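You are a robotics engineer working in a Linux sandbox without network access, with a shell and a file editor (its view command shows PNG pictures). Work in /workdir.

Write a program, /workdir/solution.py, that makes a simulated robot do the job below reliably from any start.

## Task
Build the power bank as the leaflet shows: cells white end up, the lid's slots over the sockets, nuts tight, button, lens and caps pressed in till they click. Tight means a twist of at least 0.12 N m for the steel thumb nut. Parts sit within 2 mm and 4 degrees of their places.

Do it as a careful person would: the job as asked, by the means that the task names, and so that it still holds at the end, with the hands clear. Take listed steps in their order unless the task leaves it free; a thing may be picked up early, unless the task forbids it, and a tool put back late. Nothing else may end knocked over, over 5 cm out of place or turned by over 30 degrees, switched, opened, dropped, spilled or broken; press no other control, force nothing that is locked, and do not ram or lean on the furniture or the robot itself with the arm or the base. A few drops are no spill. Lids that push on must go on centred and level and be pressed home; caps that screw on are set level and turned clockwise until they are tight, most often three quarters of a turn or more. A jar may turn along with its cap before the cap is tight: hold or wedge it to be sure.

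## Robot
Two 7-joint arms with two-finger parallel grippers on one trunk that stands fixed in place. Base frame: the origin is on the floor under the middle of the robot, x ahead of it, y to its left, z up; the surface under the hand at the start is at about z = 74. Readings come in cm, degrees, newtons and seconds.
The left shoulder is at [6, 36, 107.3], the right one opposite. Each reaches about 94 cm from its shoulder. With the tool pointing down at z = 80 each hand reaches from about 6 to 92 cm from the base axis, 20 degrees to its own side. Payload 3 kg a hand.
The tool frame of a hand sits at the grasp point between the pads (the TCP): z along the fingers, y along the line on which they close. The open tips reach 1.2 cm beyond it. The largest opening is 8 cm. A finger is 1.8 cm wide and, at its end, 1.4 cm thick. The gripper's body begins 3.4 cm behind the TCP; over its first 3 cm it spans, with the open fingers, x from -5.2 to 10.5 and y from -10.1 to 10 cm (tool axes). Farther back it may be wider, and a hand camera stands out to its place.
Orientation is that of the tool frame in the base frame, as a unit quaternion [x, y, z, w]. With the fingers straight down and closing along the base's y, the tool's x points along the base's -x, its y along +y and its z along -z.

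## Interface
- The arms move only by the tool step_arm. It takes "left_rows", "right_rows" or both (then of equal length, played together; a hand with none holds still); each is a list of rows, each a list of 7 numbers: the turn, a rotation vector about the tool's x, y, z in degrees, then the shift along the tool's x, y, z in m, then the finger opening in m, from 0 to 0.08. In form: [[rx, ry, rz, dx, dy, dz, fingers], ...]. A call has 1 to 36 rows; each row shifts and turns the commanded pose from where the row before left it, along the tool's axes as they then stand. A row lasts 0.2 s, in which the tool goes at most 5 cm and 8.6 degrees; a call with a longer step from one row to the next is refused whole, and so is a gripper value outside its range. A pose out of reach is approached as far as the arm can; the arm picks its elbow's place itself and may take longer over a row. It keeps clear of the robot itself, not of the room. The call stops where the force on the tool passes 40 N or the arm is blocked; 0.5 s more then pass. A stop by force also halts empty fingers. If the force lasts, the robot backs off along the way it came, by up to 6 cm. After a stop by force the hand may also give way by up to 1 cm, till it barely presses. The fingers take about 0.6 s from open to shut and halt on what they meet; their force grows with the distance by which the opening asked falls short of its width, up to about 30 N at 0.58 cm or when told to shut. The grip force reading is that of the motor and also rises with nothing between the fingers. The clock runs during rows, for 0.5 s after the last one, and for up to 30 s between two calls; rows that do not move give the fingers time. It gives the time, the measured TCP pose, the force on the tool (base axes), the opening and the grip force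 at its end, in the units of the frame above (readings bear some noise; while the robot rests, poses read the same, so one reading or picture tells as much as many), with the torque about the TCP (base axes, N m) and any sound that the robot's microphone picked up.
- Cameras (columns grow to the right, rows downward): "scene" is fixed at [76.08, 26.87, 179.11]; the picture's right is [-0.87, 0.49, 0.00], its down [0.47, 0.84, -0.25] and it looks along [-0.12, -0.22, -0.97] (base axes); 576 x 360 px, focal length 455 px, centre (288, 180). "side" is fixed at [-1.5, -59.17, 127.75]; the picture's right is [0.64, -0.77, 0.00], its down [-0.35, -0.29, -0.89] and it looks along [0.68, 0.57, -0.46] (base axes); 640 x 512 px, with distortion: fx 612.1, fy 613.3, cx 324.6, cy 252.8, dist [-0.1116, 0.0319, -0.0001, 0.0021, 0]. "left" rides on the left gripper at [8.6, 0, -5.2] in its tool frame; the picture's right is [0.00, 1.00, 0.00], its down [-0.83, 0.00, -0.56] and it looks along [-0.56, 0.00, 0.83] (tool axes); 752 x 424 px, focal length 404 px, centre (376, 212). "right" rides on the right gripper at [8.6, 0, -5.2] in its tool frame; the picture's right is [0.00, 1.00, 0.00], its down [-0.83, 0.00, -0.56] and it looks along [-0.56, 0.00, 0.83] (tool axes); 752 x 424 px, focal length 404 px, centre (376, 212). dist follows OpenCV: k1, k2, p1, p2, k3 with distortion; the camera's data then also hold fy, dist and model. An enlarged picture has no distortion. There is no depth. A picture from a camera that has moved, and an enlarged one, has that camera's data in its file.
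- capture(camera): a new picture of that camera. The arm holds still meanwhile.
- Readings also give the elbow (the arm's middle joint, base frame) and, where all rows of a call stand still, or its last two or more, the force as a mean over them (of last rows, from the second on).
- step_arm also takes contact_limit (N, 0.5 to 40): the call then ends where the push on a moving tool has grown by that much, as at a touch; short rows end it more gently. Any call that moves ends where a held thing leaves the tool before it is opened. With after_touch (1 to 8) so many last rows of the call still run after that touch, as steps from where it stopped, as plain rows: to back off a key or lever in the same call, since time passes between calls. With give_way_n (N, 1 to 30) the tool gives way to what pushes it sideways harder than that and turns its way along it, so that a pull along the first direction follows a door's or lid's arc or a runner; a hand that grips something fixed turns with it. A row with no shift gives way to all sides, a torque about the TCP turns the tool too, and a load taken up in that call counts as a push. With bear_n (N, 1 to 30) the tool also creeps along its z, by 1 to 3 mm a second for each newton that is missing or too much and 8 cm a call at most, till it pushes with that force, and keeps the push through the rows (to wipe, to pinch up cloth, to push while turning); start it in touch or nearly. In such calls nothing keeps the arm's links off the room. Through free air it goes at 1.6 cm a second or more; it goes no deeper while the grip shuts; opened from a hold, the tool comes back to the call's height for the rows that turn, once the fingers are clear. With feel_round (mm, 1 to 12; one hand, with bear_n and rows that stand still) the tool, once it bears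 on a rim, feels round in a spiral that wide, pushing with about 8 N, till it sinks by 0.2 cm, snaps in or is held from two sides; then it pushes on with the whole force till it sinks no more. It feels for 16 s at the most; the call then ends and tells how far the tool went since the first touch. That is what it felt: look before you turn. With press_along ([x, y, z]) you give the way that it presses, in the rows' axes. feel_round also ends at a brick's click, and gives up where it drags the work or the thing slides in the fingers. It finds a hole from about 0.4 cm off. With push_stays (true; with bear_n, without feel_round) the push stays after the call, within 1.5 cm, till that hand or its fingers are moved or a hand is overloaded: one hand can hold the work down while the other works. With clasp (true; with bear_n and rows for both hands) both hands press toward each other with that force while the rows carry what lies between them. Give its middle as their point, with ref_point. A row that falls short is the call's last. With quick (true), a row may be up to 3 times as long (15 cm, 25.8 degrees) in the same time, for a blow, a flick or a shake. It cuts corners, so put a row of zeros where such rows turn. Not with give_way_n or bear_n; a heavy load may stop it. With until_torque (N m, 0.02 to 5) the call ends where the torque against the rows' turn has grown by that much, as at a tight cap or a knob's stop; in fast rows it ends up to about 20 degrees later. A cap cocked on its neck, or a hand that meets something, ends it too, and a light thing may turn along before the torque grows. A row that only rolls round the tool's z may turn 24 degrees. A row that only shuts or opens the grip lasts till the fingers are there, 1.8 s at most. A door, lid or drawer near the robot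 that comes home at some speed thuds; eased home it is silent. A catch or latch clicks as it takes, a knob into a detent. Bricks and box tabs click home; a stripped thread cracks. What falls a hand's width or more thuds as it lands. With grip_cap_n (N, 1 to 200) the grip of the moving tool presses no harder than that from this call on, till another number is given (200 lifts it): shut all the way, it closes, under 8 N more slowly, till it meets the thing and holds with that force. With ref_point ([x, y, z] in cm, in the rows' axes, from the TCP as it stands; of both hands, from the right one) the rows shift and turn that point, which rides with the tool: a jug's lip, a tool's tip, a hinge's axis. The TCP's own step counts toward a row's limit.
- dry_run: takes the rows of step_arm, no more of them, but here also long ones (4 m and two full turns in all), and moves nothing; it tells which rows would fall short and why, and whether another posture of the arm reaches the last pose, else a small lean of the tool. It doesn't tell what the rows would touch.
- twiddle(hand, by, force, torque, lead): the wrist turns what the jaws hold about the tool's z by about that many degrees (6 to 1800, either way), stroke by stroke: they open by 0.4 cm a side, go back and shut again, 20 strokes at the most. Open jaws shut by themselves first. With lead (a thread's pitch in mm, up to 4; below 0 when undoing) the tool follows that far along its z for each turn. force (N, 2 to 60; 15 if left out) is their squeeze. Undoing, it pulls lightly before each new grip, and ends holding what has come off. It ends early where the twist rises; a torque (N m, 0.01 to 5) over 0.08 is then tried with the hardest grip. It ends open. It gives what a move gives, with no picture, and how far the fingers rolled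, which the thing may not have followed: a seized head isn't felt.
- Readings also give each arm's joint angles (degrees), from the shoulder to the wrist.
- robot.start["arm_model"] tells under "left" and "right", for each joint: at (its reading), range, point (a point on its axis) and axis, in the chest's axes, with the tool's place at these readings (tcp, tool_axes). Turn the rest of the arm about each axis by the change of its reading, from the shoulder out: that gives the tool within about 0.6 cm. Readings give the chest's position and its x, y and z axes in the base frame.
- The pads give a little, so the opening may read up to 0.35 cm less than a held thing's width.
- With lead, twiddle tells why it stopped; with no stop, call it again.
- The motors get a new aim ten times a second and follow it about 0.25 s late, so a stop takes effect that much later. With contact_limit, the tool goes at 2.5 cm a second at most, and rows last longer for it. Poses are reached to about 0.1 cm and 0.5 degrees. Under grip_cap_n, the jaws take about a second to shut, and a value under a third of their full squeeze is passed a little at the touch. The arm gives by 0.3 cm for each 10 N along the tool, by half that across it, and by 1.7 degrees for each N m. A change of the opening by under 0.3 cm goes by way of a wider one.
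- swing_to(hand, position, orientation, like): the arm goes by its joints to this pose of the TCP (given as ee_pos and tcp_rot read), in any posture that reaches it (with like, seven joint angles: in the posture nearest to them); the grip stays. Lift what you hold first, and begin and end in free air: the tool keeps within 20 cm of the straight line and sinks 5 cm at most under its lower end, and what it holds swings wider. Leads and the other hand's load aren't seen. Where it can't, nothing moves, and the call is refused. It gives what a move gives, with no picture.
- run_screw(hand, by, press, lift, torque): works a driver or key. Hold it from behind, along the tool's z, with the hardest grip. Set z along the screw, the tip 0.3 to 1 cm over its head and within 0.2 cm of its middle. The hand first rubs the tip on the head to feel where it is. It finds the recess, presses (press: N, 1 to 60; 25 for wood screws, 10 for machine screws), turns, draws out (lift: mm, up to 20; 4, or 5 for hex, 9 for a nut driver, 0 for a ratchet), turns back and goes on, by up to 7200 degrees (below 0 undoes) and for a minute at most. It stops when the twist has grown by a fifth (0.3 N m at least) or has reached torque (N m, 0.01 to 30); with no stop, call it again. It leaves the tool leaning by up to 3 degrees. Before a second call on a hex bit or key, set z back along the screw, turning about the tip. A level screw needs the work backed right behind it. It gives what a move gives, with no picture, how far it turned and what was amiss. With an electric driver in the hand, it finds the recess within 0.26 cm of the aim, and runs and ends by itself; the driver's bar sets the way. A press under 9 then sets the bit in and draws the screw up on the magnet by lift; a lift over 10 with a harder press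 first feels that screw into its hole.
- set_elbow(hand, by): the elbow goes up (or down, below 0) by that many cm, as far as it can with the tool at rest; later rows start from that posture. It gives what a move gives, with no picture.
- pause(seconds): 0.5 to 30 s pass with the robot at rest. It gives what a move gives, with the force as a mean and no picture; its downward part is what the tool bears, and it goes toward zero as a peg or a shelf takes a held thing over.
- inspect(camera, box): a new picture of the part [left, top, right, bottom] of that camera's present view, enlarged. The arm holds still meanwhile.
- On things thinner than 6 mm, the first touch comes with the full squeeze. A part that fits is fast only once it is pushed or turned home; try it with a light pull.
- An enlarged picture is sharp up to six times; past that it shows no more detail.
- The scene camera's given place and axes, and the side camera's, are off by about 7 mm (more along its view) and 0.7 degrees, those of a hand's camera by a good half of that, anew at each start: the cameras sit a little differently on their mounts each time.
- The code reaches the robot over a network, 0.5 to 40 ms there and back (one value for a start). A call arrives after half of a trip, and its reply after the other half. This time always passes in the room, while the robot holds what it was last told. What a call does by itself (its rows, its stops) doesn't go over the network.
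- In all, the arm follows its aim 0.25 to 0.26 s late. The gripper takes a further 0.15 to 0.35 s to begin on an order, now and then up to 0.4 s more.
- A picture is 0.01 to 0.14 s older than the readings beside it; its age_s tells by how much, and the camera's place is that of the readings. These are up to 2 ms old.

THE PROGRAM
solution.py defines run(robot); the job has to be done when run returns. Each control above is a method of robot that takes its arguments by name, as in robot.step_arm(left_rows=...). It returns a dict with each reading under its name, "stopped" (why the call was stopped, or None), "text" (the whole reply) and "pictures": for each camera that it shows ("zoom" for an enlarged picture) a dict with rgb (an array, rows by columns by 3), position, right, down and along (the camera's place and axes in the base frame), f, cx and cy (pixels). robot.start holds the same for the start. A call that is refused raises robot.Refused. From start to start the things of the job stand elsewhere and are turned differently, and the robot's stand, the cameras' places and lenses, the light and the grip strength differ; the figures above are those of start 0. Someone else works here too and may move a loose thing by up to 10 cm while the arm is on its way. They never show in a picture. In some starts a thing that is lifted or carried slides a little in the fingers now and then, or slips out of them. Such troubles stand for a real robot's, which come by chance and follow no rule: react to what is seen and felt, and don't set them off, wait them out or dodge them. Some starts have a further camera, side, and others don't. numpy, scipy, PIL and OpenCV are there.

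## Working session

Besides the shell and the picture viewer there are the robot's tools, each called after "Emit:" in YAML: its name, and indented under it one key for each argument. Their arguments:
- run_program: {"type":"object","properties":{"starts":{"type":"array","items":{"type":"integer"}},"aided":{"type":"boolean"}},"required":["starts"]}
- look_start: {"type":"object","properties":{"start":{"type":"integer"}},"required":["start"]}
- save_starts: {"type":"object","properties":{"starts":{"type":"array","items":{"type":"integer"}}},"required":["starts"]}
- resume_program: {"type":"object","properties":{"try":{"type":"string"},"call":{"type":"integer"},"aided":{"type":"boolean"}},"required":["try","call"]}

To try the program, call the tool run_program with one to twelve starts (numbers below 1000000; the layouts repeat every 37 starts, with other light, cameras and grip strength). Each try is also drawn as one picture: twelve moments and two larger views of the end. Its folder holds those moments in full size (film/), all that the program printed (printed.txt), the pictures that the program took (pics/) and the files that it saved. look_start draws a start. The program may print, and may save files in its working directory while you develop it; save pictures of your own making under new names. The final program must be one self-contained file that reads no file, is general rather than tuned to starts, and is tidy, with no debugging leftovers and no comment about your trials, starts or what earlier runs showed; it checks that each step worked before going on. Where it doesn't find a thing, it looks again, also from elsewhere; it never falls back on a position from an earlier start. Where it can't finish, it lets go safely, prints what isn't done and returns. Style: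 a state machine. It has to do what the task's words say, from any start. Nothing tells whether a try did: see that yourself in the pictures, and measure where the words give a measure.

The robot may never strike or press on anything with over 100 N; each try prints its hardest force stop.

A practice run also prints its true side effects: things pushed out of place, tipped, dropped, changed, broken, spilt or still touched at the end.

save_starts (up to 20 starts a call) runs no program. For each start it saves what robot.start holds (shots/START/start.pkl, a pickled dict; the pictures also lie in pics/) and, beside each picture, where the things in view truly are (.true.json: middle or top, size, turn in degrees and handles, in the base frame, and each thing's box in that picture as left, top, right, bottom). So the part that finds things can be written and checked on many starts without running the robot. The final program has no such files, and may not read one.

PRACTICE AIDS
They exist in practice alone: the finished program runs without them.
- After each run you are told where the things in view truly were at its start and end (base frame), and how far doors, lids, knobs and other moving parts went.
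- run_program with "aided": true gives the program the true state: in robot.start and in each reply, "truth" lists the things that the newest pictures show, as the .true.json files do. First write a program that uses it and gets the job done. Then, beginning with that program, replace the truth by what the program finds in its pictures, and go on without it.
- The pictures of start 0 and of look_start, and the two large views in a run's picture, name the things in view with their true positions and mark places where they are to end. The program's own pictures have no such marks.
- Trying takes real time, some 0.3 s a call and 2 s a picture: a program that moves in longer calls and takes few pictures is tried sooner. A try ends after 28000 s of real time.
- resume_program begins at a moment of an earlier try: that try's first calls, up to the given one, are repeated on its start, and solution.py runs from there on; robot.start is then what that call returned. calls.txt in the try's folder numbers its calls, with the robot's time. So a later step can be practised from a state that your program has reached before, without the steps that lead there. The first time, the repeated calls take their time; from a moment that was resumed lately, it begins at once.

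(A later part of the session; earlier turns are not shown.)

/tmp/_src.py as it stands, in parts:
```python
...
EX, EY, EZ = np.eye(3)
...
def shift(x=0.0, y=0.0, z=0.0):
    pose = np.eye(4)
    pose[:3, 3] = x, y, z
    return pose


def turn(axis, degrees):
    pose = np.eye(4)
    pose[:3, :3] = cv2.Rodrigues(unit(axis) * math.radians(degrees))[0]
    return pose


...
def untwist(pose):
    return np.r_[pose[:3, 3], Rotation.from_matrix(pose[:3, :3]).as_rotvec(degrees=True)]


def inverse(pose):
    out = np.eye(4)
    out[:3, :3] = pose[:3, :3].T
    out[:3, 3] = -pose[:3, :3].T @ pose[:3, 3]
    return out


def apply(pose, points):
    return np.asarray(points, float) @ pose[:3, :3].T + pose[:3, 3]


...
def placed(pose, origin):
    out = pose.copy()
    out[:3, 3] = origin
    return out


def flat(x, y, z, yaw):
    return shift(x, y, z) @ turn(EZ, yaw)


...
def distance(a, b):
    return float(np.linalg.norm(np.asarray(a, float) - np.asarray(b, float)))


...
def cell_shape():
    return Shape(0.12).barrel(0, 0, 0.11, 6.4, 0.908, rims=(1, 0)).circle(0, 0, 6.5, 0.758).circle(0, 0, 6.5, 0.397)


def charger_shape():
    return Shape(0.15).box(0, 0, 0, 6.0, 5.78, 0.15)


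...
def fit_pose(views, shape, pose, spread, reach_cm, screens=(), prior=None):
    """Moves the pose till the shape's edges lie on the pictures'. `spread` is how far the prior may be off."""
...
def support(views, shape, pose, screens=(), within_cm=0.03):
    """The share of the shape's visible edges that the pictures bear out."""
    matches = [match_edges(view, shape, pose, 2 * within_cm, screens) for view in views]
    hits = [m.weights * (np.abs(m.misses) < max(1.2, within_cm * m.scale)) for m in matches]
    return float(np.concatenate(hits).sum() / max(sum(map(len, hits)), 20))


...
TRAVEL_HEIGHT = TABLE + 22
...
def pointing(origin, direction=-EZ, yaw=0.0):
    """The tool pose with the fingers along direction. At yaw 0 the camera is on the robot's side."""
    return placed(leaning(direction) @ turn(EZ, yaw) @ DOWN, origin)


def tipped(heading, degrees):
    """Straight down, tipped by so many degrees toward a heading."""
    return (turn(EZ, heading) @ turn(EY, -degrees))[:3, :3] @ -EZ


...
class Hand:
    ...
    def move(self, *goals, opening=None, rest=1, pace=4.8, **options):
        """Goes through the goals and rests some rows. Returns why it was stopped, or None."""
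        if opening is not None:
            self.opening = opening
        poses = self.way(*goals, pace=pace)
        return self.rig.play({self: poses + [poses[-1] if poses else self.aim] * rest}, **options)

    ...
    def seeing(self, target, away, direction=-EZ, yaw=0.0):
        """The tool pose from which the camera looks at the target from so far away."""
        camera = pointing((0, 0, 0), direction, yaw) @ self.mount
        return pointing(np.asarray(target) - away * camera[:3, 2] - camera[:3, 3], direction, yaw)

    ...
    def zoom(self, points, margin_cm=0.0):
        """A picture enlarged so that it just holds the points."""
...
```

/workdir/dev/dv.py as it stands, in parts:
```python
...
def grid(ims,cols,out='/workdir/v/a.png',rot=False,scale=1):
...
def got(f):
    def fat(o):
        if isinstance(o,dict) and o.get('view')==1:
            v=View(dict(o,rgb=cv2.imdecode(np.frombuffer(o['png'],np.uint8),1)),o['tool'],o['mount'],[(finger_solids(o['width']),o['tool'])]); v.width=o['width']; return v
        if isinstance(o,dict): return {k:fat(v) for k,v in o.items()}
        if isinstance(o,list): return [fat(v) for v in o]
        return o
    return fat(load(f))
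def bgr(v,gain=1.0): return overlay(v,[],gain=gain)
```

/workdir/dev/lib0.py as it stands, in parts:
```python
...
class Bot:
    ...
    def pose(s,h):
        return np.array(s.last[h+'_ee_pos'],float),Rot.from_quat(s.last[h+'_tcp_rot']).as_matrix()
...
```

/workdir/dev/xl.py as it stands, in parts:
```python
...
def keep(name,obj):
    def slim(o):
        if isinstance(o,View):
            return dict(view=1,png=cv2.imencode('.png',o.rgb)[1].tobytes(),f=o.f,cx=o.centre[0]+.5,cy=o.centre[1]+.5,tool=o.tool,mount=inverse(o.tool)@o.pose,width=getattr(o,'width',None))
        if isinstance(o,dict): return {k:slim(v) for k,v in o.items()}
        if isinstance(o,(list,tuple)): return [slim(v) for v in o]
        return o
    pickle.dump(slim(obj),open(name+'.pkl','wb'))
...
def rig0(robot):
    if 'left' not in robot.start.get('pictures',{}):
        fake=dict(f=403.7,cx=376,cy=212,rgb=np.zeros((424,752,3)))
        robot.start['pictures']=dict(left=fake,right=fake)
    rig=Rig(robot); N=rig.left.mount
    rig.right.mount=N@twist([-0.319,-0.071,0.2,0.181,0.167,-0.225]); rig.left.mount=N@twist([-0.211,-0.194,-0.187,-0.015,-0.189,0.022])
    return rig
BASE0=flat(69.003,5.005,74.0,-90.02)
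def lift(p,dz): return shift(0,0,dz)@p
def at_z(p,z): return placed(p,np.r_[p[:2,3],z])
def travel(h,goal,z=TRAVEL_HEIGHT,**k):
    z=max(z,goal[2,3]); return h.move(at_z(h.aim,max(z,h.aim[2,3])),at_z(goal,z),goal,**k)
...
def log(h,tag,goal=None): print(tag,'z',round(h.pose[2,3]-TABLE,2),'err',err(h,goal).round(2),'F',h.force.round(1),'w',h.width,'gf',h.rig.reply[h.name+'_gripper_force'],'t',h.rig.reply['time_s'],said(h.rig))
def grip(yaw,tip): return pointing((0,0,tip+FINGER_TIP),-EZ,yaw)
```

View /workdir/v/a.png

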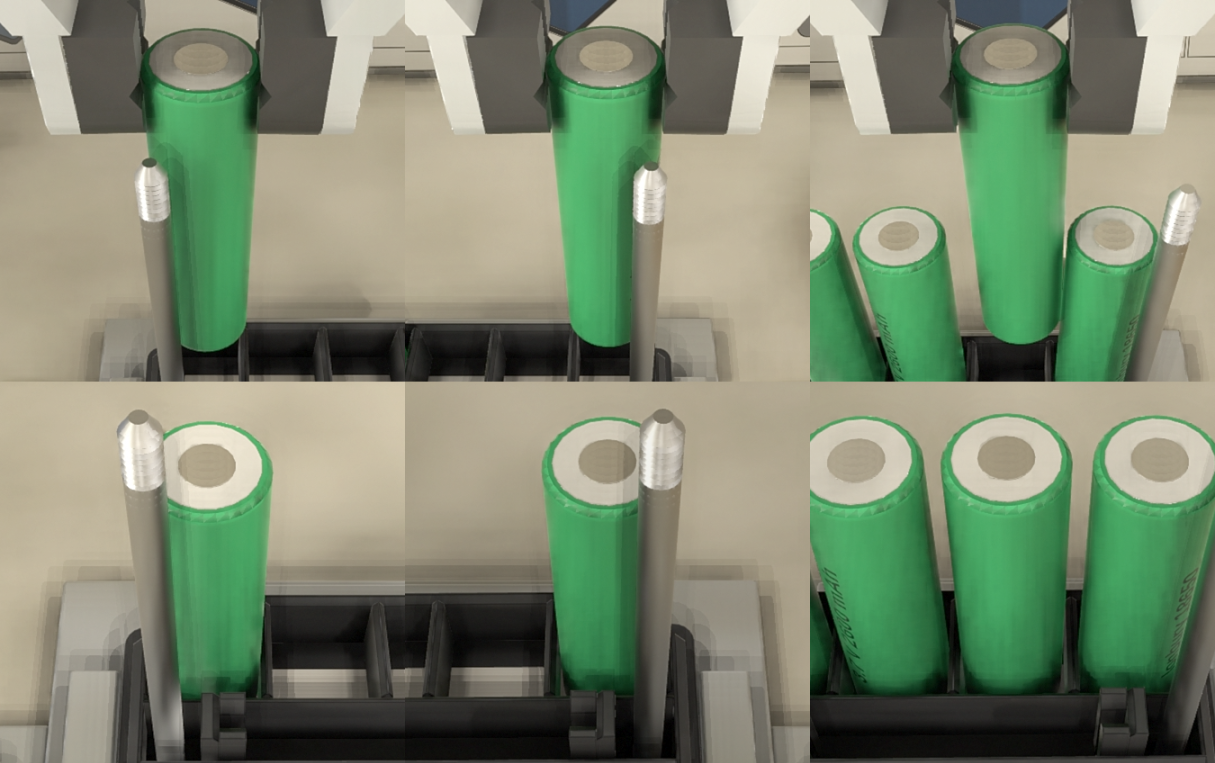

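```bash
cd /workdir; cat >> dev/xl.py <<'EOF'
OUT={}
def xpick(h,shape,P,g,wide,tag,spread=[.3,.3,.05,1,1,3],cap=15,rnd=False):
    travel(h,lift(P@g,5),opening=wide,rest=2)
    v=h.zoom(apply(P,shape.skin),.6); Q=fit_pose([v],shape,P,spread,.3); print(tag,'found',untwist(inverse(P)@Q),support([v],shape,Q)); OUT[tag+'_pre']=v
    P=placed(P,Q[:3,3]) if rnd else Q
    goal=P@g
    h.move(lift(goal,.8),pace=2); s=h.move(goal,pace=.4,contact_limit=5); log(h,'at')
    h.move(opening=0,rest=1,grip_cap_n=cap); log(h,'shut')
    g=inverse(P)@h.pose; g[1,3]=0 if abs(g[1,1])>.9 else g[1,3]
    h.move(lift(h.aim,2),pace=1); 
    return g
def xinhand(h,shape,g,tag,spread=[.2,.1,.1,2,2,2]):
    P=h.pose@inverse(g); v=h.zoom(apply(P,shape.skin),.4); OUT[tag+'_in']=v
    Q=fit_pose([v],shape,P,spread,.2); print(tag,'in hand',untwist(inverse(P)@Q),support([v],shape,Q)); OUT[tag+'_inpose']=Q
    return inverse(Q)@h.pose
def xput(h,shape,S,g,tag,entry,release,wide,limit=4,spread=[.2,.1,.1,2,2,2]):
    travel(h,lift(S@g,entry+1.5),rest=2,z=max(TRAVEL_HEIGHT,(S@g)[2,3]+entry+2))
    g=xinhand(h,shape,g,tag,spread); goal=S@g
    h.move(lift(goal,entry+.5),pace=1); h.move(lift(goal,entry+.2),pace=.2); log(h,'near')
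    s=h.move(lift(goal,release),pace=0.15 if entry-release<2 else .3,contact_limit=limit); log(h,'down',goal)
    if wide is not None:
        h.move(opening=wide,rest=3); h.move(lift(h.aim,4),pace=1.5,rest=2); xcheck(h,shape,S,tag)
    return g
def xcheck(h,shape,S,tag):
    v=h.zoom(apply(S,shape.skin),.6); OUT[tag+'_seat']=v
    Q=fit_pose([v],shape,S,[.15,.15,.3,1,1,1],.3); print(tag,'seated',untwist(inverse(S)@Q),support([v],shape,Q))
def park(h): travel(h,pointing((42,38*h.side,108)),z=102)
_said=said
def said(rig): return _said(rig).replace('the force on the tool changed by as much as was asked; the commanded pose now lies on the row\'s line, as far along as the tool got','TOUCH')
EOF
cat > dev/e9.py <<'EOF'
def run(robot):
    rig=rig0(robot); h=rig.left
    cell=cell_shape()
    C=[(55.1,13.3,74.4),(51.1,18.5,74.4),(50.4,14.1,74.4),(49.6,9.8,74.4)]
    for k,(c,X) in enumerate(zip(C,(-3.15,3.15,-1.05,1.05))):
        g=xpick(h,cell,flat(*c,0),grip(0,6.5-0.8),3.2,f'c{k}',rnd=True)
        xput(h,cell,BASE0@flat(X,-1.65,1.1,90),g,f'c{k}',1.5,0.9,2.6,spread=[.2,.1,.1,2,2,.01])
    park(h); h=rig.right
    ch=charger_shape(); P=flat(76.303,-11.981,80.44,-89.92)@turn(EX,-3.2)@shift(0,0,-6)
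    g=xpick(h,ch,P,grip(180,6-0.6),1.5,'ch')
    xput(h,ch,BASE0@shift(0,0,1.0),g,'ch',2.3,7.6+.08+.6-7,1.2)
    for k,(yaw,tilt) in enumerate(((90,20),(0,15))):
        travel(h,h.seeing(apply(BASE0,(0,0,7)),20,tipped(yaw,-tilt),yaw),rest=2); OUT[f'top{k}']=h.zoom([apply(BASE0,(0,0,7))],3.5)
    keep('out',OUT)
EOF
dev/mk dev/e9.py
```

```text
705 solution.py
```

Emit:
resume_program:
  try: "runs/013_start0"
  call: 64
  aided: true

```text
start 0: the program ran to its end; ended at 194 s after 75 calls; force stops 0; side effects: none; picture: runs/014_start0/film.png
truly, at the start (base frame, cm): lithium cell middle [56.5, 39.7, 77.2], turned 61.0 degrees; lithium cell middle [51.1, 18.5, 77.6], turned -53.0 degrees; lithium cell middle [50.4, 14.1, 77.6], turned -6.0 degrees; lithium cell middle [49.6, 9.8, 77.6], turned 41.0 degrees; lithium cell middle [69.9, 34.7, 77.2], turned 99.0 degrees; lithium cell middle [69.1, 23.9, 77.2], turned -16.0 degrees; lithium cell middle [55.1, 13.3, 77.6], turned -178.0 degrees; lithium cell middle [58.2, 2.9, 77.2], turned -129.0 degrees; upright charging board middle [76.2, -12.0, 77.4], turned -90.0 degrees; contact bar middle [60.7, -37.9, 74.4], turned 8.0 degrees; contact bar middle [81.7, -18.2, 74.4], turned 103.0 degrees; socket board middle [67.5, -12.0, 76.7], turned -90.0 degrees; aluminium sleeve middle [77.5, 24.6, 77.9], turned -53.0 degrees; power bank lid middle [74.5, -26.0, 76.5], turned -90.0 degrees; steel thumb nut middle [62.9, 18.7, 74.6], turned 131.0 degrees; steel thumb nut middle [39.2, -23.0, 74.6], turned -148.0 degrees
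truly, at the end (base frame, cm): lithium cell middle [70.7, 4.0, 78.3], turned 55.0 degrees; lithium cell middle [53.4, 16.3, 76.9], turned -171.0 degrees; lithium cell middle [50.4, 14.2, 77.6], turned 1.0 degrees; lithium cell middle [67.4, 4.0, 78.3], turned 41.0 degrees; lithium cell middle [70.6, 8.1, 78.3], turned 99.0 degrees; lithium cell middle [70.6, 1.9, 78.3], turned -14.0 degrees; lithium cell middle [67.4, 8.2, 78.3], turned -178.0 degrees; lithium cell middle [70.7, 6.1, 78.3], turned -129.0 degrees; upright charging board middle [69.0, 5.1, 78.1], turned -90.0 degrees; contact bar middle [60.7, -37.9, 74.4], turned 8.0 degrees; contact bar middle [81.7, -18.2, 74.4], turned 103.0 degrees; socket board middle [67.5, -12.0, 76.7], turned -90.0 degrees; aluminium sleeve middle [77.5, 24.6, 77.9], turned -53.0 degrees; power bank lid middle [74.5, -26.0, 76.5], turned -90.0 degrees; steel thumb nut middle [62.9, 18.7, 74.6], turned 131.0 degrees; steel thumb nut middle [39.2, -23.0, 74.6], turned -148.0 degrees
3 
c0 seated [-0.129  0.015  0.053 -0.004  0.708  0.   ] 0.8749306014074627
c1 found [-0.061 -0.014  0.009  0.038  0.434  0.   ] 0.8263157894736842
at z 7.38 err [-0.06  0.1   0.07 -0.    0.11 -0.11] F [-0.6  0.3 -0.1] w 3.23 gf 0.1 t 112.8 
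shut z 7.38 err [-0.05  0.1   0.07 -0.    0.11 -0.11] F [-0.1 -0.1  0.2] w 1.75 gf 14.7 t 114.3 
c1 in hand [ 0.188 -0.07   0.04  -2.978  0.297  0.   ] 0.21068880828596792
near z 9.95 err [ 0.03  0.21  0.23 -0.   -0.17  0.24] F [ 0.3  0.6 -0.2] w 0.0 gf 0.1 t 122.9 
down z 9.19 err [ 0.03  0.21  1.17 -0.   -0.17  0.24] F [-0.8 -0.5  0.5] w 0.0 gf 0.1 t 124.8 
c1 seated [-0.053 -0.026 -0.043 -1.071 -0.137 -0.   ] 0.4614509211221419
c2 found [-0.018 -0.049  0.002  0.058  0.099 -0.   ] 0.26140513472075244
at z 8.57 err [0. 0. 0. 0. 0. 0.] F [-0.3 -1.   2.6] w 3.2 gf 0.0 t 133.1 stopped in row 2 (left hand): TOUCH
shut z 8.5 err [-0.07  0.04 -0.07  0.23  0.    0.12] F [-0.4 -0.3  1.8] w 0.0 gf 0.1 t 135.2 
c2 in hand [-0.119  0.006 -0.116  0.426  2.729  0.   ] 0.5030155210247277
near z 10.73 err [-0.11  0.06 -0.28  0.2   0.44  0.14] F [ 0.2 -0.5  0.1] w 0.0 gf 0.1 t 141.3 
down z 10.05 err [-0.04  0.02  0.74  0.2   0.44  0.14] F [ 0.5 -0.3 -0.5] w 0.0 gf 0.1 t 143.3 
c2 seated [ 0.095  0.009 -0.045 -0.008  0.443  0.   ] 0.32463349886343545
c3 found [-0.046  0.024  0.013 -0.024  0.357  0.   ] 0.8263908904057777
at z 7.3 err [-0.07  0.09 -0.01  0.    0.23  0.23] F [-0.5  0.3 -0.2] w 3.17 gf 0.0 t 151.5 
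shut z 7.31 err [-0.06  0.09 -0.    0.11  0.23  0.23] F [-0.1  0.2  0.2] w 1.73 gf 14.2 t 153.2 
c3 in hand [-0.037 -0.09   0.114 -0.792 -0.674  0.   ] 0.9874213836477987
near z 9.43 err [-0.22  0.02 -0.15 -0.22  0.24 -0.09] F [-1.  -0.6 -0.8] w 1.73 gf 12.9 t 159.6 
down z 8.55 err [-0.14  0.02  0.67  0.24  0.47 -0.09] F [-0.7 -1.6  0.5] w 1.73 gf 13.4 t 161.5 
c3 seated [-0.113  0.034  0.081 -0.038  0.626 -0.   ] 0.8845944182718116
ch found [ 0.119  0.017 -0.009 -0.193 -0.207 -0.12 ] 0.9256742231033386
at z 7.04 err [-0.02  0.1   0.01  0.22 -0.15  0.19] F [-0.1 -0.3 -0.4] w 1.52 gf 0.1 t 175.5 
shut z 7.04 err [ 0.03  0.09  0.01 -0.11  0.01  0.2 ] F [-0.  -0.1  0.1] w 0.05 gf 24.5 t 176.8 
ch in hand [-0.016  0.005  0.001  0.437 -0.162  1.091] 0.5001704899432142
near z 10.12 err [-0.09  0.06  0.01  0.04 -0.04 -0.05] F [-0.1  0.8  0.2] w 0.05 gf 24.3 t 183.1 
down z 8.86 err [-0.07  0.02  1.25 -0.21 -0.12 -0.05] F [ 0.9 -2.1  0. ] w 0.05 gf 23.7 t 185.6 
ch seated [-0.133  0.066  0.006  0.032 -0.39   3.049] 0.54673373057255
```

```bash
cd /workdir; head -12 runs/014_start0/printed.txt | cut -c1-260; sed -n 72,90p runs/014_start0/calls.txt | cut -c1-250; ls runs/014_start0 runs/014_start0/film; cd dev;  python3 -c "
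from dv import *
o=got('../runs/014_start0/out.pkl')
grid([bgr(o[k],1.3)[:,126:626] for k in('c1_pre','c2_pre','ch_in','ch_seat','top0','top1')],3,rot=True,scale=.9)"
```

```text
c0 found [-0.047  0.014  0.006 -0.002  0.245 -0.   ] 0.8180003085941393
at z 7.34 err [-0.02  0.03  0.03  0.    0.    0.  ] F [0.6 0.2 0.7] w 3.24 gf 0.0 t 94.9 
shut z 7.35 err [-0.02  0.04  0.04  0.    0.   -0.11] F [-0.2 -0.2 -0.2] w 1.75 gf 12.9 t 96.4 
c0 in hand [ 0.023 -0.05  -0.005 -0.397  0.089  0.   ] 0.9984223038998943
near z 9.7 err [ 0.15 -0.04 -0.05 -0.05 -0.26  0.13] F [-0.1  0.1  0. ] w 1.75 gf 13.4 t 102.3 
down z 9.03 err [ 0.09  0.05  0.98 -0.05 -0.14  0.13] F [-0.4 -0.9 -0.4] w 1.75 gf 12.9 t 104.3 
c0 seated [-0.129  0.015  0.053 -0.004  0.708  0.   ] 0.8749306014074627
c1 found [-0.061 -0.014  0.009  0.038  0.434  0.   ] 0.8263157894736842
at z 7.38 err [-0.06  0.1   0.07 -0.    0.11 -0.11] F [-0.6  0.3 -0.1] w 3.23 gf 0.1 t 112.8 
shut z 7.38 err [-0.05  0.1   0.07 -0.    0.11 -0.11] F [-0.1 -0.1  0.2] w 1.75 gf 14.7 t 114.3 
c1 in hand [ 0.188 -0.07   0.04  -2.978  0.297  0.   ] 0.21068880828596792
near z 9.95 err [ 0.03  0.21  0.23 -0.   -0.17  0.24] F [ 0.3  0.6 -0.2] w 0.0 gf 0.1 t 122.9 
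72 100.3 s inspect
73 101.2 s step_arm
74 102.3 s step_arm
75 104.3 s step_arm
76 105.8 s step_arm
77 107.3 s step_arm
78 107.3 s inspect
79 110.3 s step_arm
80 110.3 s inspect
81 111.6 s step_arm
82 112.8 s step_arm
83 114.3 s step_arm
84 115.4 s step_arm
85 117.2 s step_arm
86 117.2 s inspect
87 121.7 s step_arm
88 122.9 s step_arm
89 124.8 s step_arm
90 126.3 s step_arm
runs/014_start0:
calls.txt
film
film.png
out.pkl
pics
printed.txt
solution.py

runs/014_start0/film:
00_0s.png
01_11s.png
02_32s.png
03_46s.png
04_66s.png
05_78s.png
06_94s.png
07_106s.png
08_131s.png
09_149s.png
10_178s.png
11_194s.png
```

View /workdir/v/a.png

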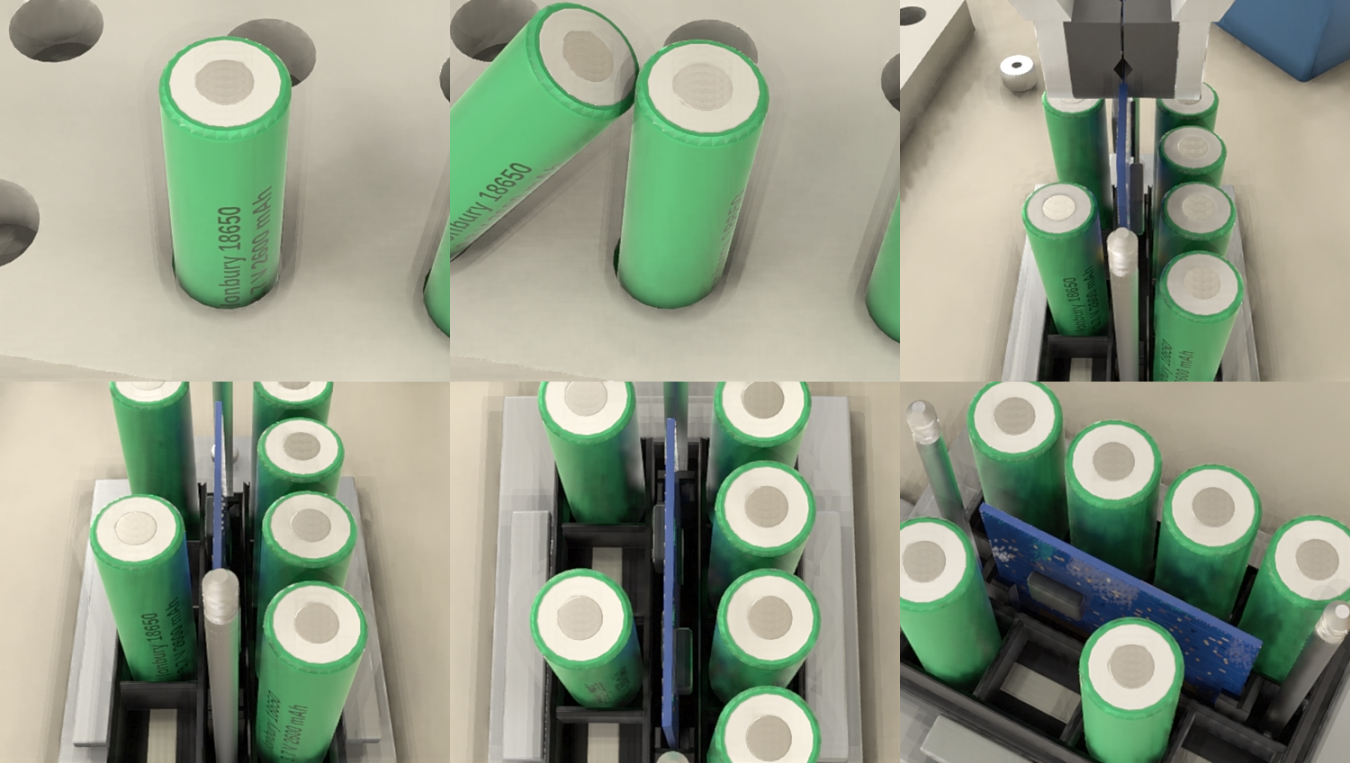

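```bash
cd /workdir; cat > dev/e10.py <<'EOF'
def run(robot):
    rig=rig0(robot); h=rig.left; h.opening=0
    log(h,'start')
    for k in range(8):
        h.move(lift(h.aim,1.5),rest=0); log(h,'up')
        if h.width<1: break
    for k in range(6):
        h.move(shift(3,-2,0)@h.aim,rest=0); log(h,'side')
        if h.width<1: break
EOF
dev/mk dev/e10.py
```

```text
700 solution.py
```

Emit:
resume_program:
  try: "runs/014_start0"
  call: 84
  aided: true

```text
start 0: the program ran to its end; ended at 127 s after 14 calls; force stops 0; side effects: pb cell1 is still touched; picture: runs/015_start0/film.png
truly, at the start (base frame, cm): lithium cell middle [56.5, 39.7, 77.2], turned 61.0 degrees; lithium cell middle [51.1, 18.5, 77.6], turned -53.0 degrees; lithium cell middle [50.4, 14.1, 77.6], turned -6.0 degrees; lithium cell middle [49.6, 9.8, 77.6], turned 41.0 degrees; lithium cell middle [69.9, 34.7, 77.2], turned 99.0 degrees; lithium cell middle [69.1, 23.9, 77.2], turned -16.0 degrees; lithium cell middle [55.1, 13.3, 77.6], turned -178.0 degrees; lithium cell middle [58.2, 2.9, 77.2], turned -129.0 degrees; upright charging board middle [76.2, -12.0, 77.4], turned -90.0 degrees; contact bar middle [60.7, -37.9, 74.4], turned 8.0 degrees; contact bar middle [81.7, -18.2, 74.4], turned 103.0 degrees; socket board middle [67.5, -12.0, 76.7], turned -90.0 degrees; aluminium sleeve middle [77.5, 24.6, 77.9], turned -53.0 degrees; power bank lid middle [74.5, -26.0, 76.5], turned -90.0 degrees; steel thumb nut middle [62.9, 18.7, 74.6], turned 131.0 degrees; steel thumb nut middle [39.2, -23.0, 74.6], turned -148.0 degrees
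truly, at the end (base frame, cm): lithium cell middle [70.7, 4.0, 78.3], turned 56.0 degrees; lithium cell middle [69.4, 6.5, 91.7], turned -53.0 degrees; lithium cell middle [50.4, 14.1, 77.6], turned -6.0 degrees; lithium cell middle [49.6, 9.8, 77.6], turned 41.0 degrees; lithium cell middle [70.6, 8.1, 78.3], turned 99.0 degrees; lithium cell middle [70.7, 1.9, 78.3], turned -14.0 degrees; lithium cell middle [67.4, 8.2, 78.3], turned -178.0 degrees; lithium cell middle [70.7, 6.1, 78.3], turned -129.0 degrees; upright charging board middle [76.2, -12.0, 77.4], turned -90.0 degrees; contact bar middle [60.7, -37.9, 74.4], turned 8.0 degrees; contact bar middle [81.7, -18.2, 74.4], turned 103.0 degrees; socket board middle [67.5, -12.0, 76.7], turned -90.0 degrees; aluminium sleeve middle [77.5, 24.6, 77.9], turned -53.0 degrees; power bank lid middle [74.5, -26.0, 76.5], turned -90.0 degrees; steel thumb nut middle [62.9, 18.7, 74.6], turned 131.0 degrees; steel thumb nut middle [39.2, -23.0, 74.6], turned -148.0 degrees
start z 9.37 err [0. 0. 0. 0. 0. 0.] F [ 1.   0.2 -1. ] w 1.76 gf 15.1 t 115.4 
up z 10.8 err [ 0.06  0.15 -0.07 -0.   -0.   -0.  ] F [-0.1  0.3 -0.5] w 1.76 gf 14.2 t 116.1 
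up z 12.32 err [ 0.04 -0.01 -0.05 -0.   -0.   -0.  ] F [-0.2  0.1 -2.1] w 1.76 gf 14.9 t 116.8 
up z 13.8 err [ 0.08 -0.03 -0.07 -0.   -0.   -0.  ] F [-0.4  0.3  0.3] w 1.76 gf 14.1 t 117.5 
up z 15.26 err [ 0.04 -0.03 -0.11 -0.   -0.   -0.  ] F [ 0.3  0.7 -1. ] w 1.76 gf 14.4 t 118.3 
up z 16.73 err [ 0.03  0.   -0.14 -0.   -0.   -0.  ] F [-1.2 -0.8  0.2] w 1.76 gf 14.2 t 119.0 
up z 18.3 err [ 0.04  0.   -0.07 -0.   -0.   -0.  ] F [ 1.2 -0.5 -1.2] w 1.76 gf 14.6 t 119.7 
up z 19.76 err [-0.03 -0.1  -0.11 -0.   -0.   -0.  ] F [ 0.1  0.  -0.5] w 1.76 gf 14.7 t 120.4 
up z 21.34 err [-0.06 -0.07 -0.03 -0.   -0.   -0.  ] F [ 0.1 -0.9 -1. ] w 1.76 gf 14.6 t 121.2 
side z 21.37 err [-0.1  -0.14  0.   -0.   -0.   -0.  ] F [ 0.8  0.4 -0.6] w 1.76 gf 14.1 t 121.9 
side z 21.44 err [-0.04  0.    0.07 -0.   -0.   -0.  ] F [0.3 0.1 0.3] w 1.76 gf 15.3 t 122.6 
side z 21.5 err [-0.03  0.03  0.13 -0.   -0.    0.  ] F [-1.1 -0.8 -0.9] w 1.76 gf 14.3 t 123.3 
side z 21.52 err [ 0.11 -0.01  0.15 -0.   -0.    0.  ] F [-0.3  0.3 -1.1] w 1.76 gf 14.7 t 124.0 
side z 21.36 err [ 0.14  0.15 -0.01 -0.   -0.    0.  ] F [ 0.3  0.  -0.6] w 1.76 gf 14.5 t 125.5 
side z 21.47 err [ 0.27 -0.    0.1  -0.   -0.    0.  ] F [ 0.5  0.3 -0.3] w 1.76 gf 14.5 t 127.0
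```

```bash
cd /workdir; cat > dev/e10.py <<'EOF'
def run(robot):
    rig=rig0(robot); h=rig.left; h.opening=0; cell=cell_shape(); g=grip(0,5.77)
    g=xinhand(h,cell,g,'a',[.2,.1,.3,2,5,.01])
    for k in range(12):
        goal=pointing((46,30,92)) if k%2==0 else pointing((60,8,93))
        travel(h,goal,rest=2); log(h,'travel')
        if h.width<1: break
        g=xinhand(h,cell,g,'a',[.2,.1,.3,2,5,.01])
EOF
dev/mk dev/e10.py
```

```text
699 solution.py
```

Emit:
resume_program:
  try: "runs/014_start0"
  call: 84
  aided: true

```text
start 0: the program ran to its end; ended at 146 s after 25 calls; force stops 0; side effects: pb cell1 is still touched; picture: runs/016_start0/film.png
truly, at the start (base frame, cm): lithium cell middle [56.5, 39.7, 77.2], turned 61.0 degrees; lithium cell middle [51.1, 18.5, 77.6], turned -53.0 degrees; lithium cell middle [50.4, 14.1, 77.6], turned -6.0 degrees; lithium cell middle [49.6, 9.8, 77.6], turned 41.0 degrees; lithium cell middle [69.9, 34.7, 77.2], turned 99.0 degrees; lithium cell middle [69.1, 23.9, 77.2], turned -16.0 degrees; lithium cell middle [55.1, 13.3, 77.6], turned -178.0 degrees; lithium cell middle [58.2, 2.9, 77.2], turned -129.0 degrees; upright charging board middle [76.2, -12.0, 77.4], turned -90.0 degrees; contact bar middle [60.7, -37.9, 74.4], turned 8.0 degrees; contact bar middle [81.7, -18.2, 74.4], turned 103.0 degrees; socket board middle [67.5, -12.0, 76.7], turned -90.0 degrees; aluminium sleeve middle [77.5, 24.6, 77.9], turned -53.0 degrees; power bank lid middle [74.5, -26.0, 76.5], turned -90.0 degrees; steel thumb nut middle [62.9, 18.7, 74.6], turned 131.0 degrees; steel thumb nut middle [39.2, -23.0, 74.6], turned -148.0 degrees
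truly, at the end (base frame, cm): lithium cell middle [70.7, 4.0, 78.3], turned 56.0 degrees; lithium cell middle [60.1, 8.1, 88.8], turned -55.0 degrees; lithium cell middle [50.4, 14.1, 77.6], turned -6.0 degrees; lithium cell middle [49.6, 9.8, 77.6], turned 41.0 degrees; lithium cell middle [70.6, 8.1, 78.3], turned 99.0 degrees; lithium cell middle [70.7, 1.9, 78.3], turned -14.0 degrees; lithium cell middle [67.4, 8.2, 78.3], turned -178.0 degrees; lithium cell middle [70.7, 6.1, 78.3], turned -129.0 degrees; upright charging board middle [76.2, -12.0, 77.4], turned -90.0 degrees; contact bar middle [60.7, -37.9, 74.4], turned 8.0 degrees; contact bar middle [81.7, -18.2, 74.4], turned 103.0 degrees; socket board middle [67.5, -12.0, 76.7], turned -90.0 degrees; aluminium sleeve middle [77.5, 24.6, 77.9], turned -53.0 degrees; power bank lid middle [74.5, -26.0, 76.5], turned -90.0 degrees; steel thumb nut middle [62.9, 18.7, 74.6], turned 131.0 degrees; steel thumb nut middle [39.2, -23.0, 74.6], turned -148.0 degrees
a in hand [ 0.132 -0.126 -0.038 -1.172  0.184 -0.   ] 1.0
travel z 18.36 err [-0.11 -0.07  0.36  0.    0.11 -0.11] F [ 0.1  0.1 -0.8] w 1.76 gf 15.0 t 117.8 
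a in hand [ 0.028  0.    -0.007  0.016 -0.156  0.   ] 1.0
travel z 19.01 err [-0.02  0.01  0.01  0.    0.   -0.  ] F [ 0.3  0.1 -0.7] w 1.76 gf 14.6 t 120.4 
a in hand [-0.05  -0.005  0.029 -0.024  0.04  -0.   ] 0.9939393939393939
travel z 17.8 err [ 0.14 -0.11 -0.2   0.    0.    0.  ] F [ 0.2 -0.2 -0.9] w 1.76 gf 14.0 t 122.9 
a in hand [ 0.047  0.006 -0.031  0.026 -0.009 -0.   ] 1.0
travel z 18.94 err [ 0.09  0.09 -0.06  0.    0.   -0.  ] F [ 0.4 -0.1 -0.6] w 1.76 gf 14.7 t 125.5 
a in hand [-0.048 -0.006  0.028 -0.033  0.035 -0.   ] 1.0
travel z 18.06 err [-0.01 -0.33  0.06  0.    0.    0.  ] F [ 0.3 -0.2 -1. ] w 1.76 gf 14.6 t 128.0 
a in hand [ 0.045  0.007 -0.029  0.044 -0.024  0.   ] 1.0
travel z 19.17 err [ 0.14 -0.01  0.17  0.    0.   -0.  ] F [-0.  -0.1 -1. ] w 1.76 gf 14.5 t 130.6 
a in hand [-0.046 -0.006  0.027 -0.037  0.025 -0.   ] 0.9987800355481888
travel z 17.94 err [-0.16  0.25 -0.06  0.    0.    0.  ] F [ 0.  -0.3 -1.2] w 1.76 gf 14.6 t 133.1 
a in hand [ 0.044  0.007 -0.028  0.051 -0.028  0.   ] 1.0
travel z 18.82 err [-0.05  0.07 -0.18  0.    0.    0.11] F [ 0.4 -0.1 -1. ] w 1.76 gf 14.5 t 135.7 
a in hand [-0.05  -0.006  0.028 -0.033  0.05  -0.   ] 1.0
travel z 17.76 err [-0.03  0.06 -0.24  0.    0.    0.  ] F [ 0.  -0.1 -1. ] w 1.76 gf 14.5 t 138.2 
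a in hand [ 0.047  0.007 -0.029  0.044 -0.024 -0.   ] 1.0
travel z 19.12 err [ 0.15 -0.03  0.12  0.    0.    0.11] F [ 0.1 -0.3 -0.8] w 1.71 gf 13.5 t 140.8 
a in hand [-0.201  0.059 -0.004  0.526  2.372  0.   ] 0.75
travel z 18.36 err [ 0.14 -0.07  0.36  0.    0.    0.  ] F [ 0.2 -0.1 -1. ] w 1.71 gf 13.8 t 143.3 
a in hand [ 0.001  0.056 -0.213  0.525  0.958 -0.   ] 0.7231458317618452
travel z 19.0 err [-0.05  0.08  0.    0.    0.   -0.  ] F [ 0.  -0.  -0.6] w 1.71 gf 13.5 t 145.9 
a in hand [-0.018 -0.015 -0.012 -0.175 -0.794 -0.   ] 0.7378048780487805
```

```bash
cd /workdir; cat > dev/e11.py <<'EOF'
def run(robot):
    rig=rig0(robot); h=rig.left
    def cells(): return [t for t in rig.reply['truth'] if t['name']=='lithium cell']
    def near(p): return min(cells(),key=lambda t:distance(t['centre'],p))
    n=0
    for c in [(56.5,39.7),(69.9,34.7),(69.1,23.9),(58.2,2.9)]:
        t=near([*c,77.2])
        while n<70 and t['tilt']<5:
            g=grip(0,6.5-3.4); P=flat(*t['centre'][:2],74,0)
            travel(h,P@g,opening=4,z=90); h.move(opening=0); h.move(lift(h.aim,9))
            off=None
            while n<70:
                goal=pointing((40,38,87.5)) if n%2==0 else pointing((42,24,87.5)); n+=1
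                s=h.move(goal,rest=0); t=near(h.pose[:3,3]); o=np.array(t['centre'])-h.pose[:3,3]
                if s or (off is not None and distance(o,off)>.17): print(n,'t',rig.reply['time_s'],'slid',(o-off if off is not None else o).round(1),'tilt',t['tilt'],'w',h.width,said(rig)[:200])
                off=o
                if s or o[2]<-3: break
            if h.width>1 and not s:
                h.move(lift(h.aim,77.3-t['centre'][2]),contact_limit=5); h.move(opening=4); 
            h.move(at_z(h.aim,90),opening=4,rest=2); robot.capture(camera='scene'); h.move(); t=near(t['centre']); print('now',t['centre'],t['tilt'])
    print('carries',n,'time',rig.reply['time_s'])
EOF
dev/mk dev/e11.py
```

```text
712 solution.py
```

Emit:
run_program:
  starts: [0,37,74,111,148]
  aided: true

```text
start 0: the program ran to its end; ended at 100 s after 78 calls; force stops 0; side effects: none; picture: runs/017_start0/film.png
truly, at the start (base frame, cm): lithium cell middle [56.5, 39.7, 77.2], turned 61.0 degrees; lithium cell middle [51.1, 18.5, 77.6], turned -53.0 degrees; lithium cell middle [50.4, 14.1, 77.6], turned -6.0 degrees; lithium cell middle [49.6, 9.8, 77.6], turned 41.0 degrees; lithium cell middle [69.9, 34.7, 77.2], turned 99.0 degrees; lithium cell middle [69.1, 23.9, 77.2], turned -16.0 degrees; lithium cell middle [55.1, 13.3, 77.6], turned -178.0 degrees; lithium cell middle [58.2, 2.9, 77.2], turned -129.0 degrees; upright charging board middle [76.2, -12.0, 77.4], turned -90.0 degrees; contact bar middle [60.7, -37.9, 74.4], turned 8.0 degrees; contact bar middle [81.7, -18.2, 74.4], turned 103.0 degrees; socket board middle [67.5, -12.0, 76.7], turned -90.0 degrees; aluminium sleeve middle [77.5, 24.6, 77.9], turned -53.0 degrees; power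 bank lid middle [74.5, -26.0, 76.5], turned -90.0 degrees; steel thumb nut middle [62.9, 18.7, 74.6], turned 131.0 degrees; steel thumb nut middle [39.2, -23.0, 74.6], turned -148.0 degrees
truly, at the end (base frame, cm): lithium cell middle [42.0, 24.0, 77.2], turned 60.0 degrees; lithium cell middle [51.1, 18.5, 77.6], turned -53.0 degrees; lithium cell middle [50.4, 14.1, 77.6], turned -6.0 degrees; lithium cell middle [49.6, 9.8, 77.6], turned 41.0 degrees; lithium cell middle [69.9, 34.7, 77.2], turned 99.0 degrees; lithium cell middle [69.1, 23.9, 77.2], turned -16.0 degrees; lithium cell middle [55.1, 13.3, 77.6], turned -178.0 degrees; lithium cell middle [58.2, 2.9, 77.2], turned -129.0 degrees; upright charging board middle [76.2, -12.0, 77.4], turned -90.0 degrees; contact bar middle [60.7, -37.9, 74.4], turned 8.0 degrees; contact bar middle [81.7, -18.2, 74.4], turned 103.0 degrees; socket board middle [67.5, -12.0, 76.7], turned -90.0 degrees; aluminium sleeve middle [77.5, 24.6, 77.9], turned -53.0 degrees; power bank lid middle [74.5, -26.0, 76.5], turned -90.0 degrees; steel thumb nut middle [62.9, 18.7, 74.6], turned 131.0 degrees; steel thumb nut middle [39.2, -23.0, 74.6], turned -148.0 degrees
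now [42.0, 24.0, 77.2] 0
carries 70 time 99.8

start 37: the program ran to its end; ended at 93 s after 78 calls; force stops 0; side effects: none; picture: runs/017_start37/film.png
truly, at the start (base frame, cm): lithium cell middle [56.5, 39.7, 77.2], turned 61.0 degrees; lithium cell middle [51.1, 18.5, 77.6], turned -53.0 degrees; lithium cell middle [50.4, 14.1, 77.6], turned -6.0 degrees; lithium cell middle [49.6, 9.8, 77.6], turned 41.0 degrees; lithium cell middle [69.9, 34.7, 77.2], turned 99.0 degrees; lithium cell middle [69.1, 23.9, 77.2], turned -17.0 degrees; lithium cell middle [55.1, 13.3, 77.6], turned -178.0 degrees; lithium cell middle [58.2, 2.9, 77.2], turned -129.0 degrees; upright charging board middle [76.2, -12.0, 77.4], turned -90.0 degrees; contact bar middle [60.7, -37.9, 74.4], turned 8.0 degrees; contact bar middle [81.7, -18.2, 74.4], turned 103.0 degrees; socket board middle [67.5, -12.0, 76.7], turned -90.0 degrees; aluminium sleeve middle [77.5, 24.6, 77.9], turned -53.0 degrees; power bank lid middle [74.5, -26.0, 76.5], turned -90.0 degrees; steel thumb nut middle [62.9, 18.7, 74.6], turned 131.0 degrees; steel thumb nut middle [39.2, -23.1, 74.6], turned -148.0 degrees
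truly, at the end (base frame, cm): lithium cell middle [42.0, 24.1, 77.2], turned 60.0 degrees; lithium cell middle [51.1, 18.5, 77.6], turned -53.0 degrees; lithium cell middle [50.4, 14.1, 77.6], turned -6.0 degrees; lithium cell middle [49.6, 9.8, 77.6], turned 41.0 degrees; lithium cell middle [69.9, 34.7, 77.2], turned 99.0 degrees; lithium cell middle [69.1, 23.9, 77.2], turned -17.0 degrees; lithium cell middle [55.1, 13.3, 77.6], turned -178.0 degrees; lithium cell middle [58.2, 2.9, 77.2], turned -129.0 degrees; upright charging board middle [76.2, -12.0, 77.4], turned -90.0 degrees; contact bar middle [60.7, -37.9, 74.4], turned 8.0 degrees; contact bar middle [81.7, -18.2, 74.4], turned 103.0 degrees; socket board middle [67.5, -12.0, 76.7], turned -90.0 degrees; aluminium sleeve middle [77.5, 24.6, 77.9], turned -53.0 degrees; power bank lid middle [74.5, -26.0, 76.5], turned -90.0 degrees; steel thumb nut middle [62.9, 18.7, 74.6], turned 131.0 degrees; steel thumb nut middle [39.2, -23.1, 74.6], turned -148.0 degrees
now [42.0, 24.1, 77.2] 0
carries 70 time 92.8

start 74: the program ran to its end; ended at 107 s after 78 calls; force stops 0; side effects: none; picture: runs/017_start74/film.png
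truly, at the start (base frame, cm): lithium cell middle [56.5, 39.7, 77.2], turned 61.0 degrees; lithium cell middle [51.1, 18.5, 77.6], turned -53.0 degrees; lithium cell middle [50.4, 14.1, 77.6], turned -6.0 degrees; lithium cell middle [49.6, 9.8, 77.6], turned 41.0 degrees; lithium cell middle [69.9, 34.7, 77.2], turned 99.0 degrees; lithium cell middle [69.1, 23.9, 77.2], turned -17.0 degrees; lithium cell middle [55.1, 13.3, 77.6], turned -178.0 degrees; lithium cell middle [58.2, 2.9, 77.2], turned -129.0 degrees; upright charging board middle [76.2, -12.0, 77.4], turned -90.0 degrees; contact bar middle [60.7, -37.9, 74.4], turned 8.0 degrees; contact bar middle [81.7, -18.2, 74.4], turned 103.0 degrees; socket board middle [67.5, -12.0, 76.7], turned -90.0 degrees; aluminium sleeve middle [77.5, 24.6, 77.9], turned -53.0 degrees; power bank lid middle [74.5, -26.0, 76.5], turned -90.0 degrees; steel thumb nut middle [62.9, 18.7, 74.6], turned 131.0 degrees; steel thumb nut middle [39.2, -23.1, 74.6], turned -148.0 degrees
truly, at the end (base frame, cm): lithium cell middle [42.5, 24.1, 77.2], turned 60.0 degrees; lithium cell middle [51.1, 18.5, 77.6], turned -53.0 degrees; lithium cell middle [50.4, 14.1, 77.6], turned -6.0 degrees; lithium cell middle [49.6, 9.8, 77.6], turned 41.0 degrees; lithium cell middle [69.9, 34.7, 77.2], turned 99.0 degrees; lithium cell middle [69.1, 23.9, 77.2], turned -17.0 degrees; lithium cell middle [55.1, 13.3, 77.6], turned -178.0 degrees; lithium cell middle [58.2, 2.9, 77.2], turned -129.0 degrees; upright charging board middle [76.2, -12.0, 77.4], turned -90.0 degrees; contact bar middle [60.7, -37.9, 74.4], turned 8.0 degrees; contact bar middle [81.7, -18.2, 74.4], turned 103.0 degrees; socket board middle [67.5, -12.0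, 76.7], turned -90.0 degrees; aluminium sleeve middle [77.5, 24.6, 77.9], turned -53.0 degrees; power bank lid middle [74.5, -26.0, 76.5], turned -90.0 degrees; steel thumb nut middle [62.9, 18.7, 74.6], turned 131.0 degrees; steel thumb nut middle [39.2, -23.1, 74.6], turned -148.0 degrees
now [42.5, 24.1, 77.2] 0
carries 70 time 106.6

start 111: the program ran to its end; ended at 106 s after 78 calls; force stops 0; side effects: none; picture: runs/017_start111/film.png
truly, at the start (base frame, cm): lithium cell middle [56.5, 39.7, 77.2], turned 61.0 degrees; lithium cell middle [51.1, 18.5, 77.6], turned -53.0 degrees; lithium cell middle [50.4, 14.1, 77.6], turned -6.0 degrees; lithium cell middle [49.6, 9.8, 77.6], turned 41.0 degrees; lithium cell middle [69.9, 34.7, 77.2], turned 99.0 degrees; lithium cell middle [69.1, 23.9, 77.2], turned -17.0 degrees; lithium cell middle [55.1, 13.3, 77.6], turned -178.0 degrees; lithium cell middle [58.2, 2.9, 77.2], turned -129.0 degrees; upright charging board middle [76.2, -12.0, 77.4], turned -90.0 degrees; contact bar middle [60.7, -37.9, 74.4], turned 8.0 degrees; contact bar middle [81.7, -18.2, 74.4], turned 103.0 degrees; socket board middle [67.5, -12.0, 76.7], turned -90.0 degrees; aluminium sleeve middle [77.5, 24.6, 77.9], turned -53.0 degrees; power bank lid middle [74.5, -26.0, 76.5], turned -90.0 degrees; steel thumb nut middle [62.9, 18.7, 74.6], turned 131.0 degrees; steel thumb nut middle [39.2, -23.1, 74.6], turned -148.0 degrees
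truly, at the end (base frame, cm): lithium cell middle [42.3, 23.9, 77.2], turned 60.0 degrees; lithium cell middle [51.1, 18.5, 77.6], turned -53.0 degrees; lithium cell middle [50.4, 14.1, 77.6], turned -6.0 degrees; lithium cell middle [49.6, 9.8, 77.6], turned 41.0 degrees; lithium cell middle [69.9, 34.7, 77.2], turned 99.0 degrees; lithium cell middle [69.1, 23.9, 77.2], turned -17.0 degrees; lithium cell middle [55.1, 13.3, 77.6], turned -178.0 degrees; lithium cell middle [58.2, 2.9, 77.2], turned -129.0 degrees; upright charging board middle [76.2, -12.0, 77.4], turned -90.0 degrees; contact bar middle [60.7, -37.9, 74.4], turned 8.0 degrees; contact bar middle [81.7, -18.2, 74.4], turned 103.0 degrees; socket board middle [67.5, -12.0, 76.7], turned -90.0 degrees; aluminium sleeve middle [77.5, 24.6, 77.9], turned -53.0 degrees; power bank lid middle [74.5, -26.0, 76.5], turned -90.0 degrees; steel thumb nut middle [62.9, 18.7, 74.6], turned 131.0 degrees; steel thumb nut middle [39.2, -23.1, 74.6], turned -148.0 degrees
now [42.3, 23.9, 77.2] 0
carries 70 time 106.3

start 148: the program ran to its end; ended at 115 s after 78 calls; force stops 0; side effects: none; picture: runs/017_start148/film.png
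truly, at the start (base frame, cm): lithium cell middle [56.5, 39.7, 77.2], turned 61.0 degrees; lithium cell middle [51.1, 18.5, 77.6], turned -53.0 degrees; lithium cell middle [50.4, 14.1, 77.6], turned -6.0 degrees; lithium cell middle [49.6, 9.8, 77.6], turned 41.0 degrees; lithium cell middle [69.9, 34.7, 77.2], turned 99.0 degrees; lithium cell middle [69.1, 23.9, 77.2], turned -17.0 degrees; lithium cell middle [55.1, 13.3, 77.6], turned -178.0 degrees; lithium cell middle [58.2, 2.9, 77.2], turned -129.0 degrees; upright charging board middle [76.2, -12.0, 77.4], turned -90.0 degrees; contact bar middle [60.7, -37.9, 74.4], turned 8.0 degrees; contact bar middle [81.7, -18.2, 74.4], turned 103.0 degrees; socket board middle [67.5, -12.0, 76.7], turned -90.0 degrees; aluminium sleeve middle [77.5, 24.6, 77.9], turned -53.0 degrees; power bank lid middle [74.5, -26.0, 76.5], turned -90.0 degrees; steel thumb nut middle [62.9, 18.7, 74.6], turned 131.0 degrees; steel thumb nut middle [39.2, -23.1, 74.6], turned -148.0 degrees
truly, at the end (base frame, cm): lithium cell middle [42.1, 24.0, 77.2], turned 60.0 degrees; lithium cell middle [51.1, 18.5, 77.6], turned -53.0 degrees; lithium cell middle [50.4, 14.1, 77.6], turned -6.0 degrees; lithium cell middle [49.6, 9.8, 77.6], turned 41.0 degrees; lithium cell middle [69.9, 34.7, 77.2], turned 99.0 degrees; lithium cell middle [69.1, 23.9, 77.2], turned -17.0 degrees; lithium cell middle [55.1, 13.3, 77.6], turned -178.0 degrees; lithium cell middle [58.2, 2.9, 77.2], turned -129.0 degrees; upright charging board middle [76.2, -12.0, 77.4], turned -90.0 degrees; contact bar middle [60.7, -37.9, 74.4], turned 8.0 degrees; contact bar middle [81.7, -18.2, 74.4], turned 103.0 degrees; socket board middle [67.5, -12.0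, 76.7], turned -90.0 degrees; aluminium sleeve middle [77.5, 24.6, 77.9], turned -53.0 degrees; power bank lid middle [74.5, -26.0, 76.5], turned -90.0 degrees; steel thumb nut middle [62.9, 18.7, 74.6], turned 131.0 degrees; steel thumb nut middle [39.2, -23.1, 74.6], turned -148.0 degrees
now [42.1, 24.0, 77.2] 0
carries 70 time 115.2
```

```bash
cd /workdir; cat > dev/e11.py <<'EOF'
def run(robot):
    rig=rig0(robot); h=rig.left
    def cells(): return [t for t in rig.reply['truth'] if t['name']=='lithium cell']
    def near(p): return min(cells(),key=lambda t:distance(t['centre'],p))
    spare=[(56.5,39.7,77.2),(69.9,34.7,77.2),(69.1,23.9,77.2),(58.2,2.9,77.2),(55.1,13.3,77.6),(51.1,18.5,77.6),(50.4,14.1,77.6),(49.6,9.8,77.6)]
    t=near(spare.pop(0))
    for depth,cap in[(1.6,200),(1.6,15),(0.8,200),(3.4,8),(0.8,15),(0.5,200),(0.8,200),(0.8,15)]:
        if t['tilt']>5 or t['centre'][2]<76: t=near(spare.pop(0))
        g=grip(0,6.5-depth); P=flat(*t['centre'][:2],t['foot_top_z'][0],0)
        travel(h,P@g,opening=3.4,z=92); h.move(opening=0,grip_cap_n=cap); print('depth',depth,'cap',cap,'w',h.width,rig.reply['left_gripper_force']); h.move(lift(h.aim,9))
        off=None
        for n in range(20):
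            goal=pointing((40,40,85-depth)) if n%2==0 else pointing((42,26,85-depth))
            s=travel(h,goal,rest=1,z=94); t=near(h.pose[:3,3]); o=np.array(t['centre'])-h.pose[:3,3]
            if s or off is None or distance(o,off)>.17: print('  ',n,'t',rig.reply['time_s'],'off',o.round(1),'tilt',t['tilt'],'w',h.width,said(rig)[:200]); off=o
            if s: break
        if h.width>1 and not s:
            h.move(lift(h.aim,77.3-t['centre'][2]),contact_limit=5); h.move(opening=4); 
        h.move(at_z(h.aim,90),opening=4,rest=2); t=near(t['centre']); print('   now',t['centre'],t['tilt'])
EOF
dev/mk dev/e11.py
```

```text
710 solution.py
```

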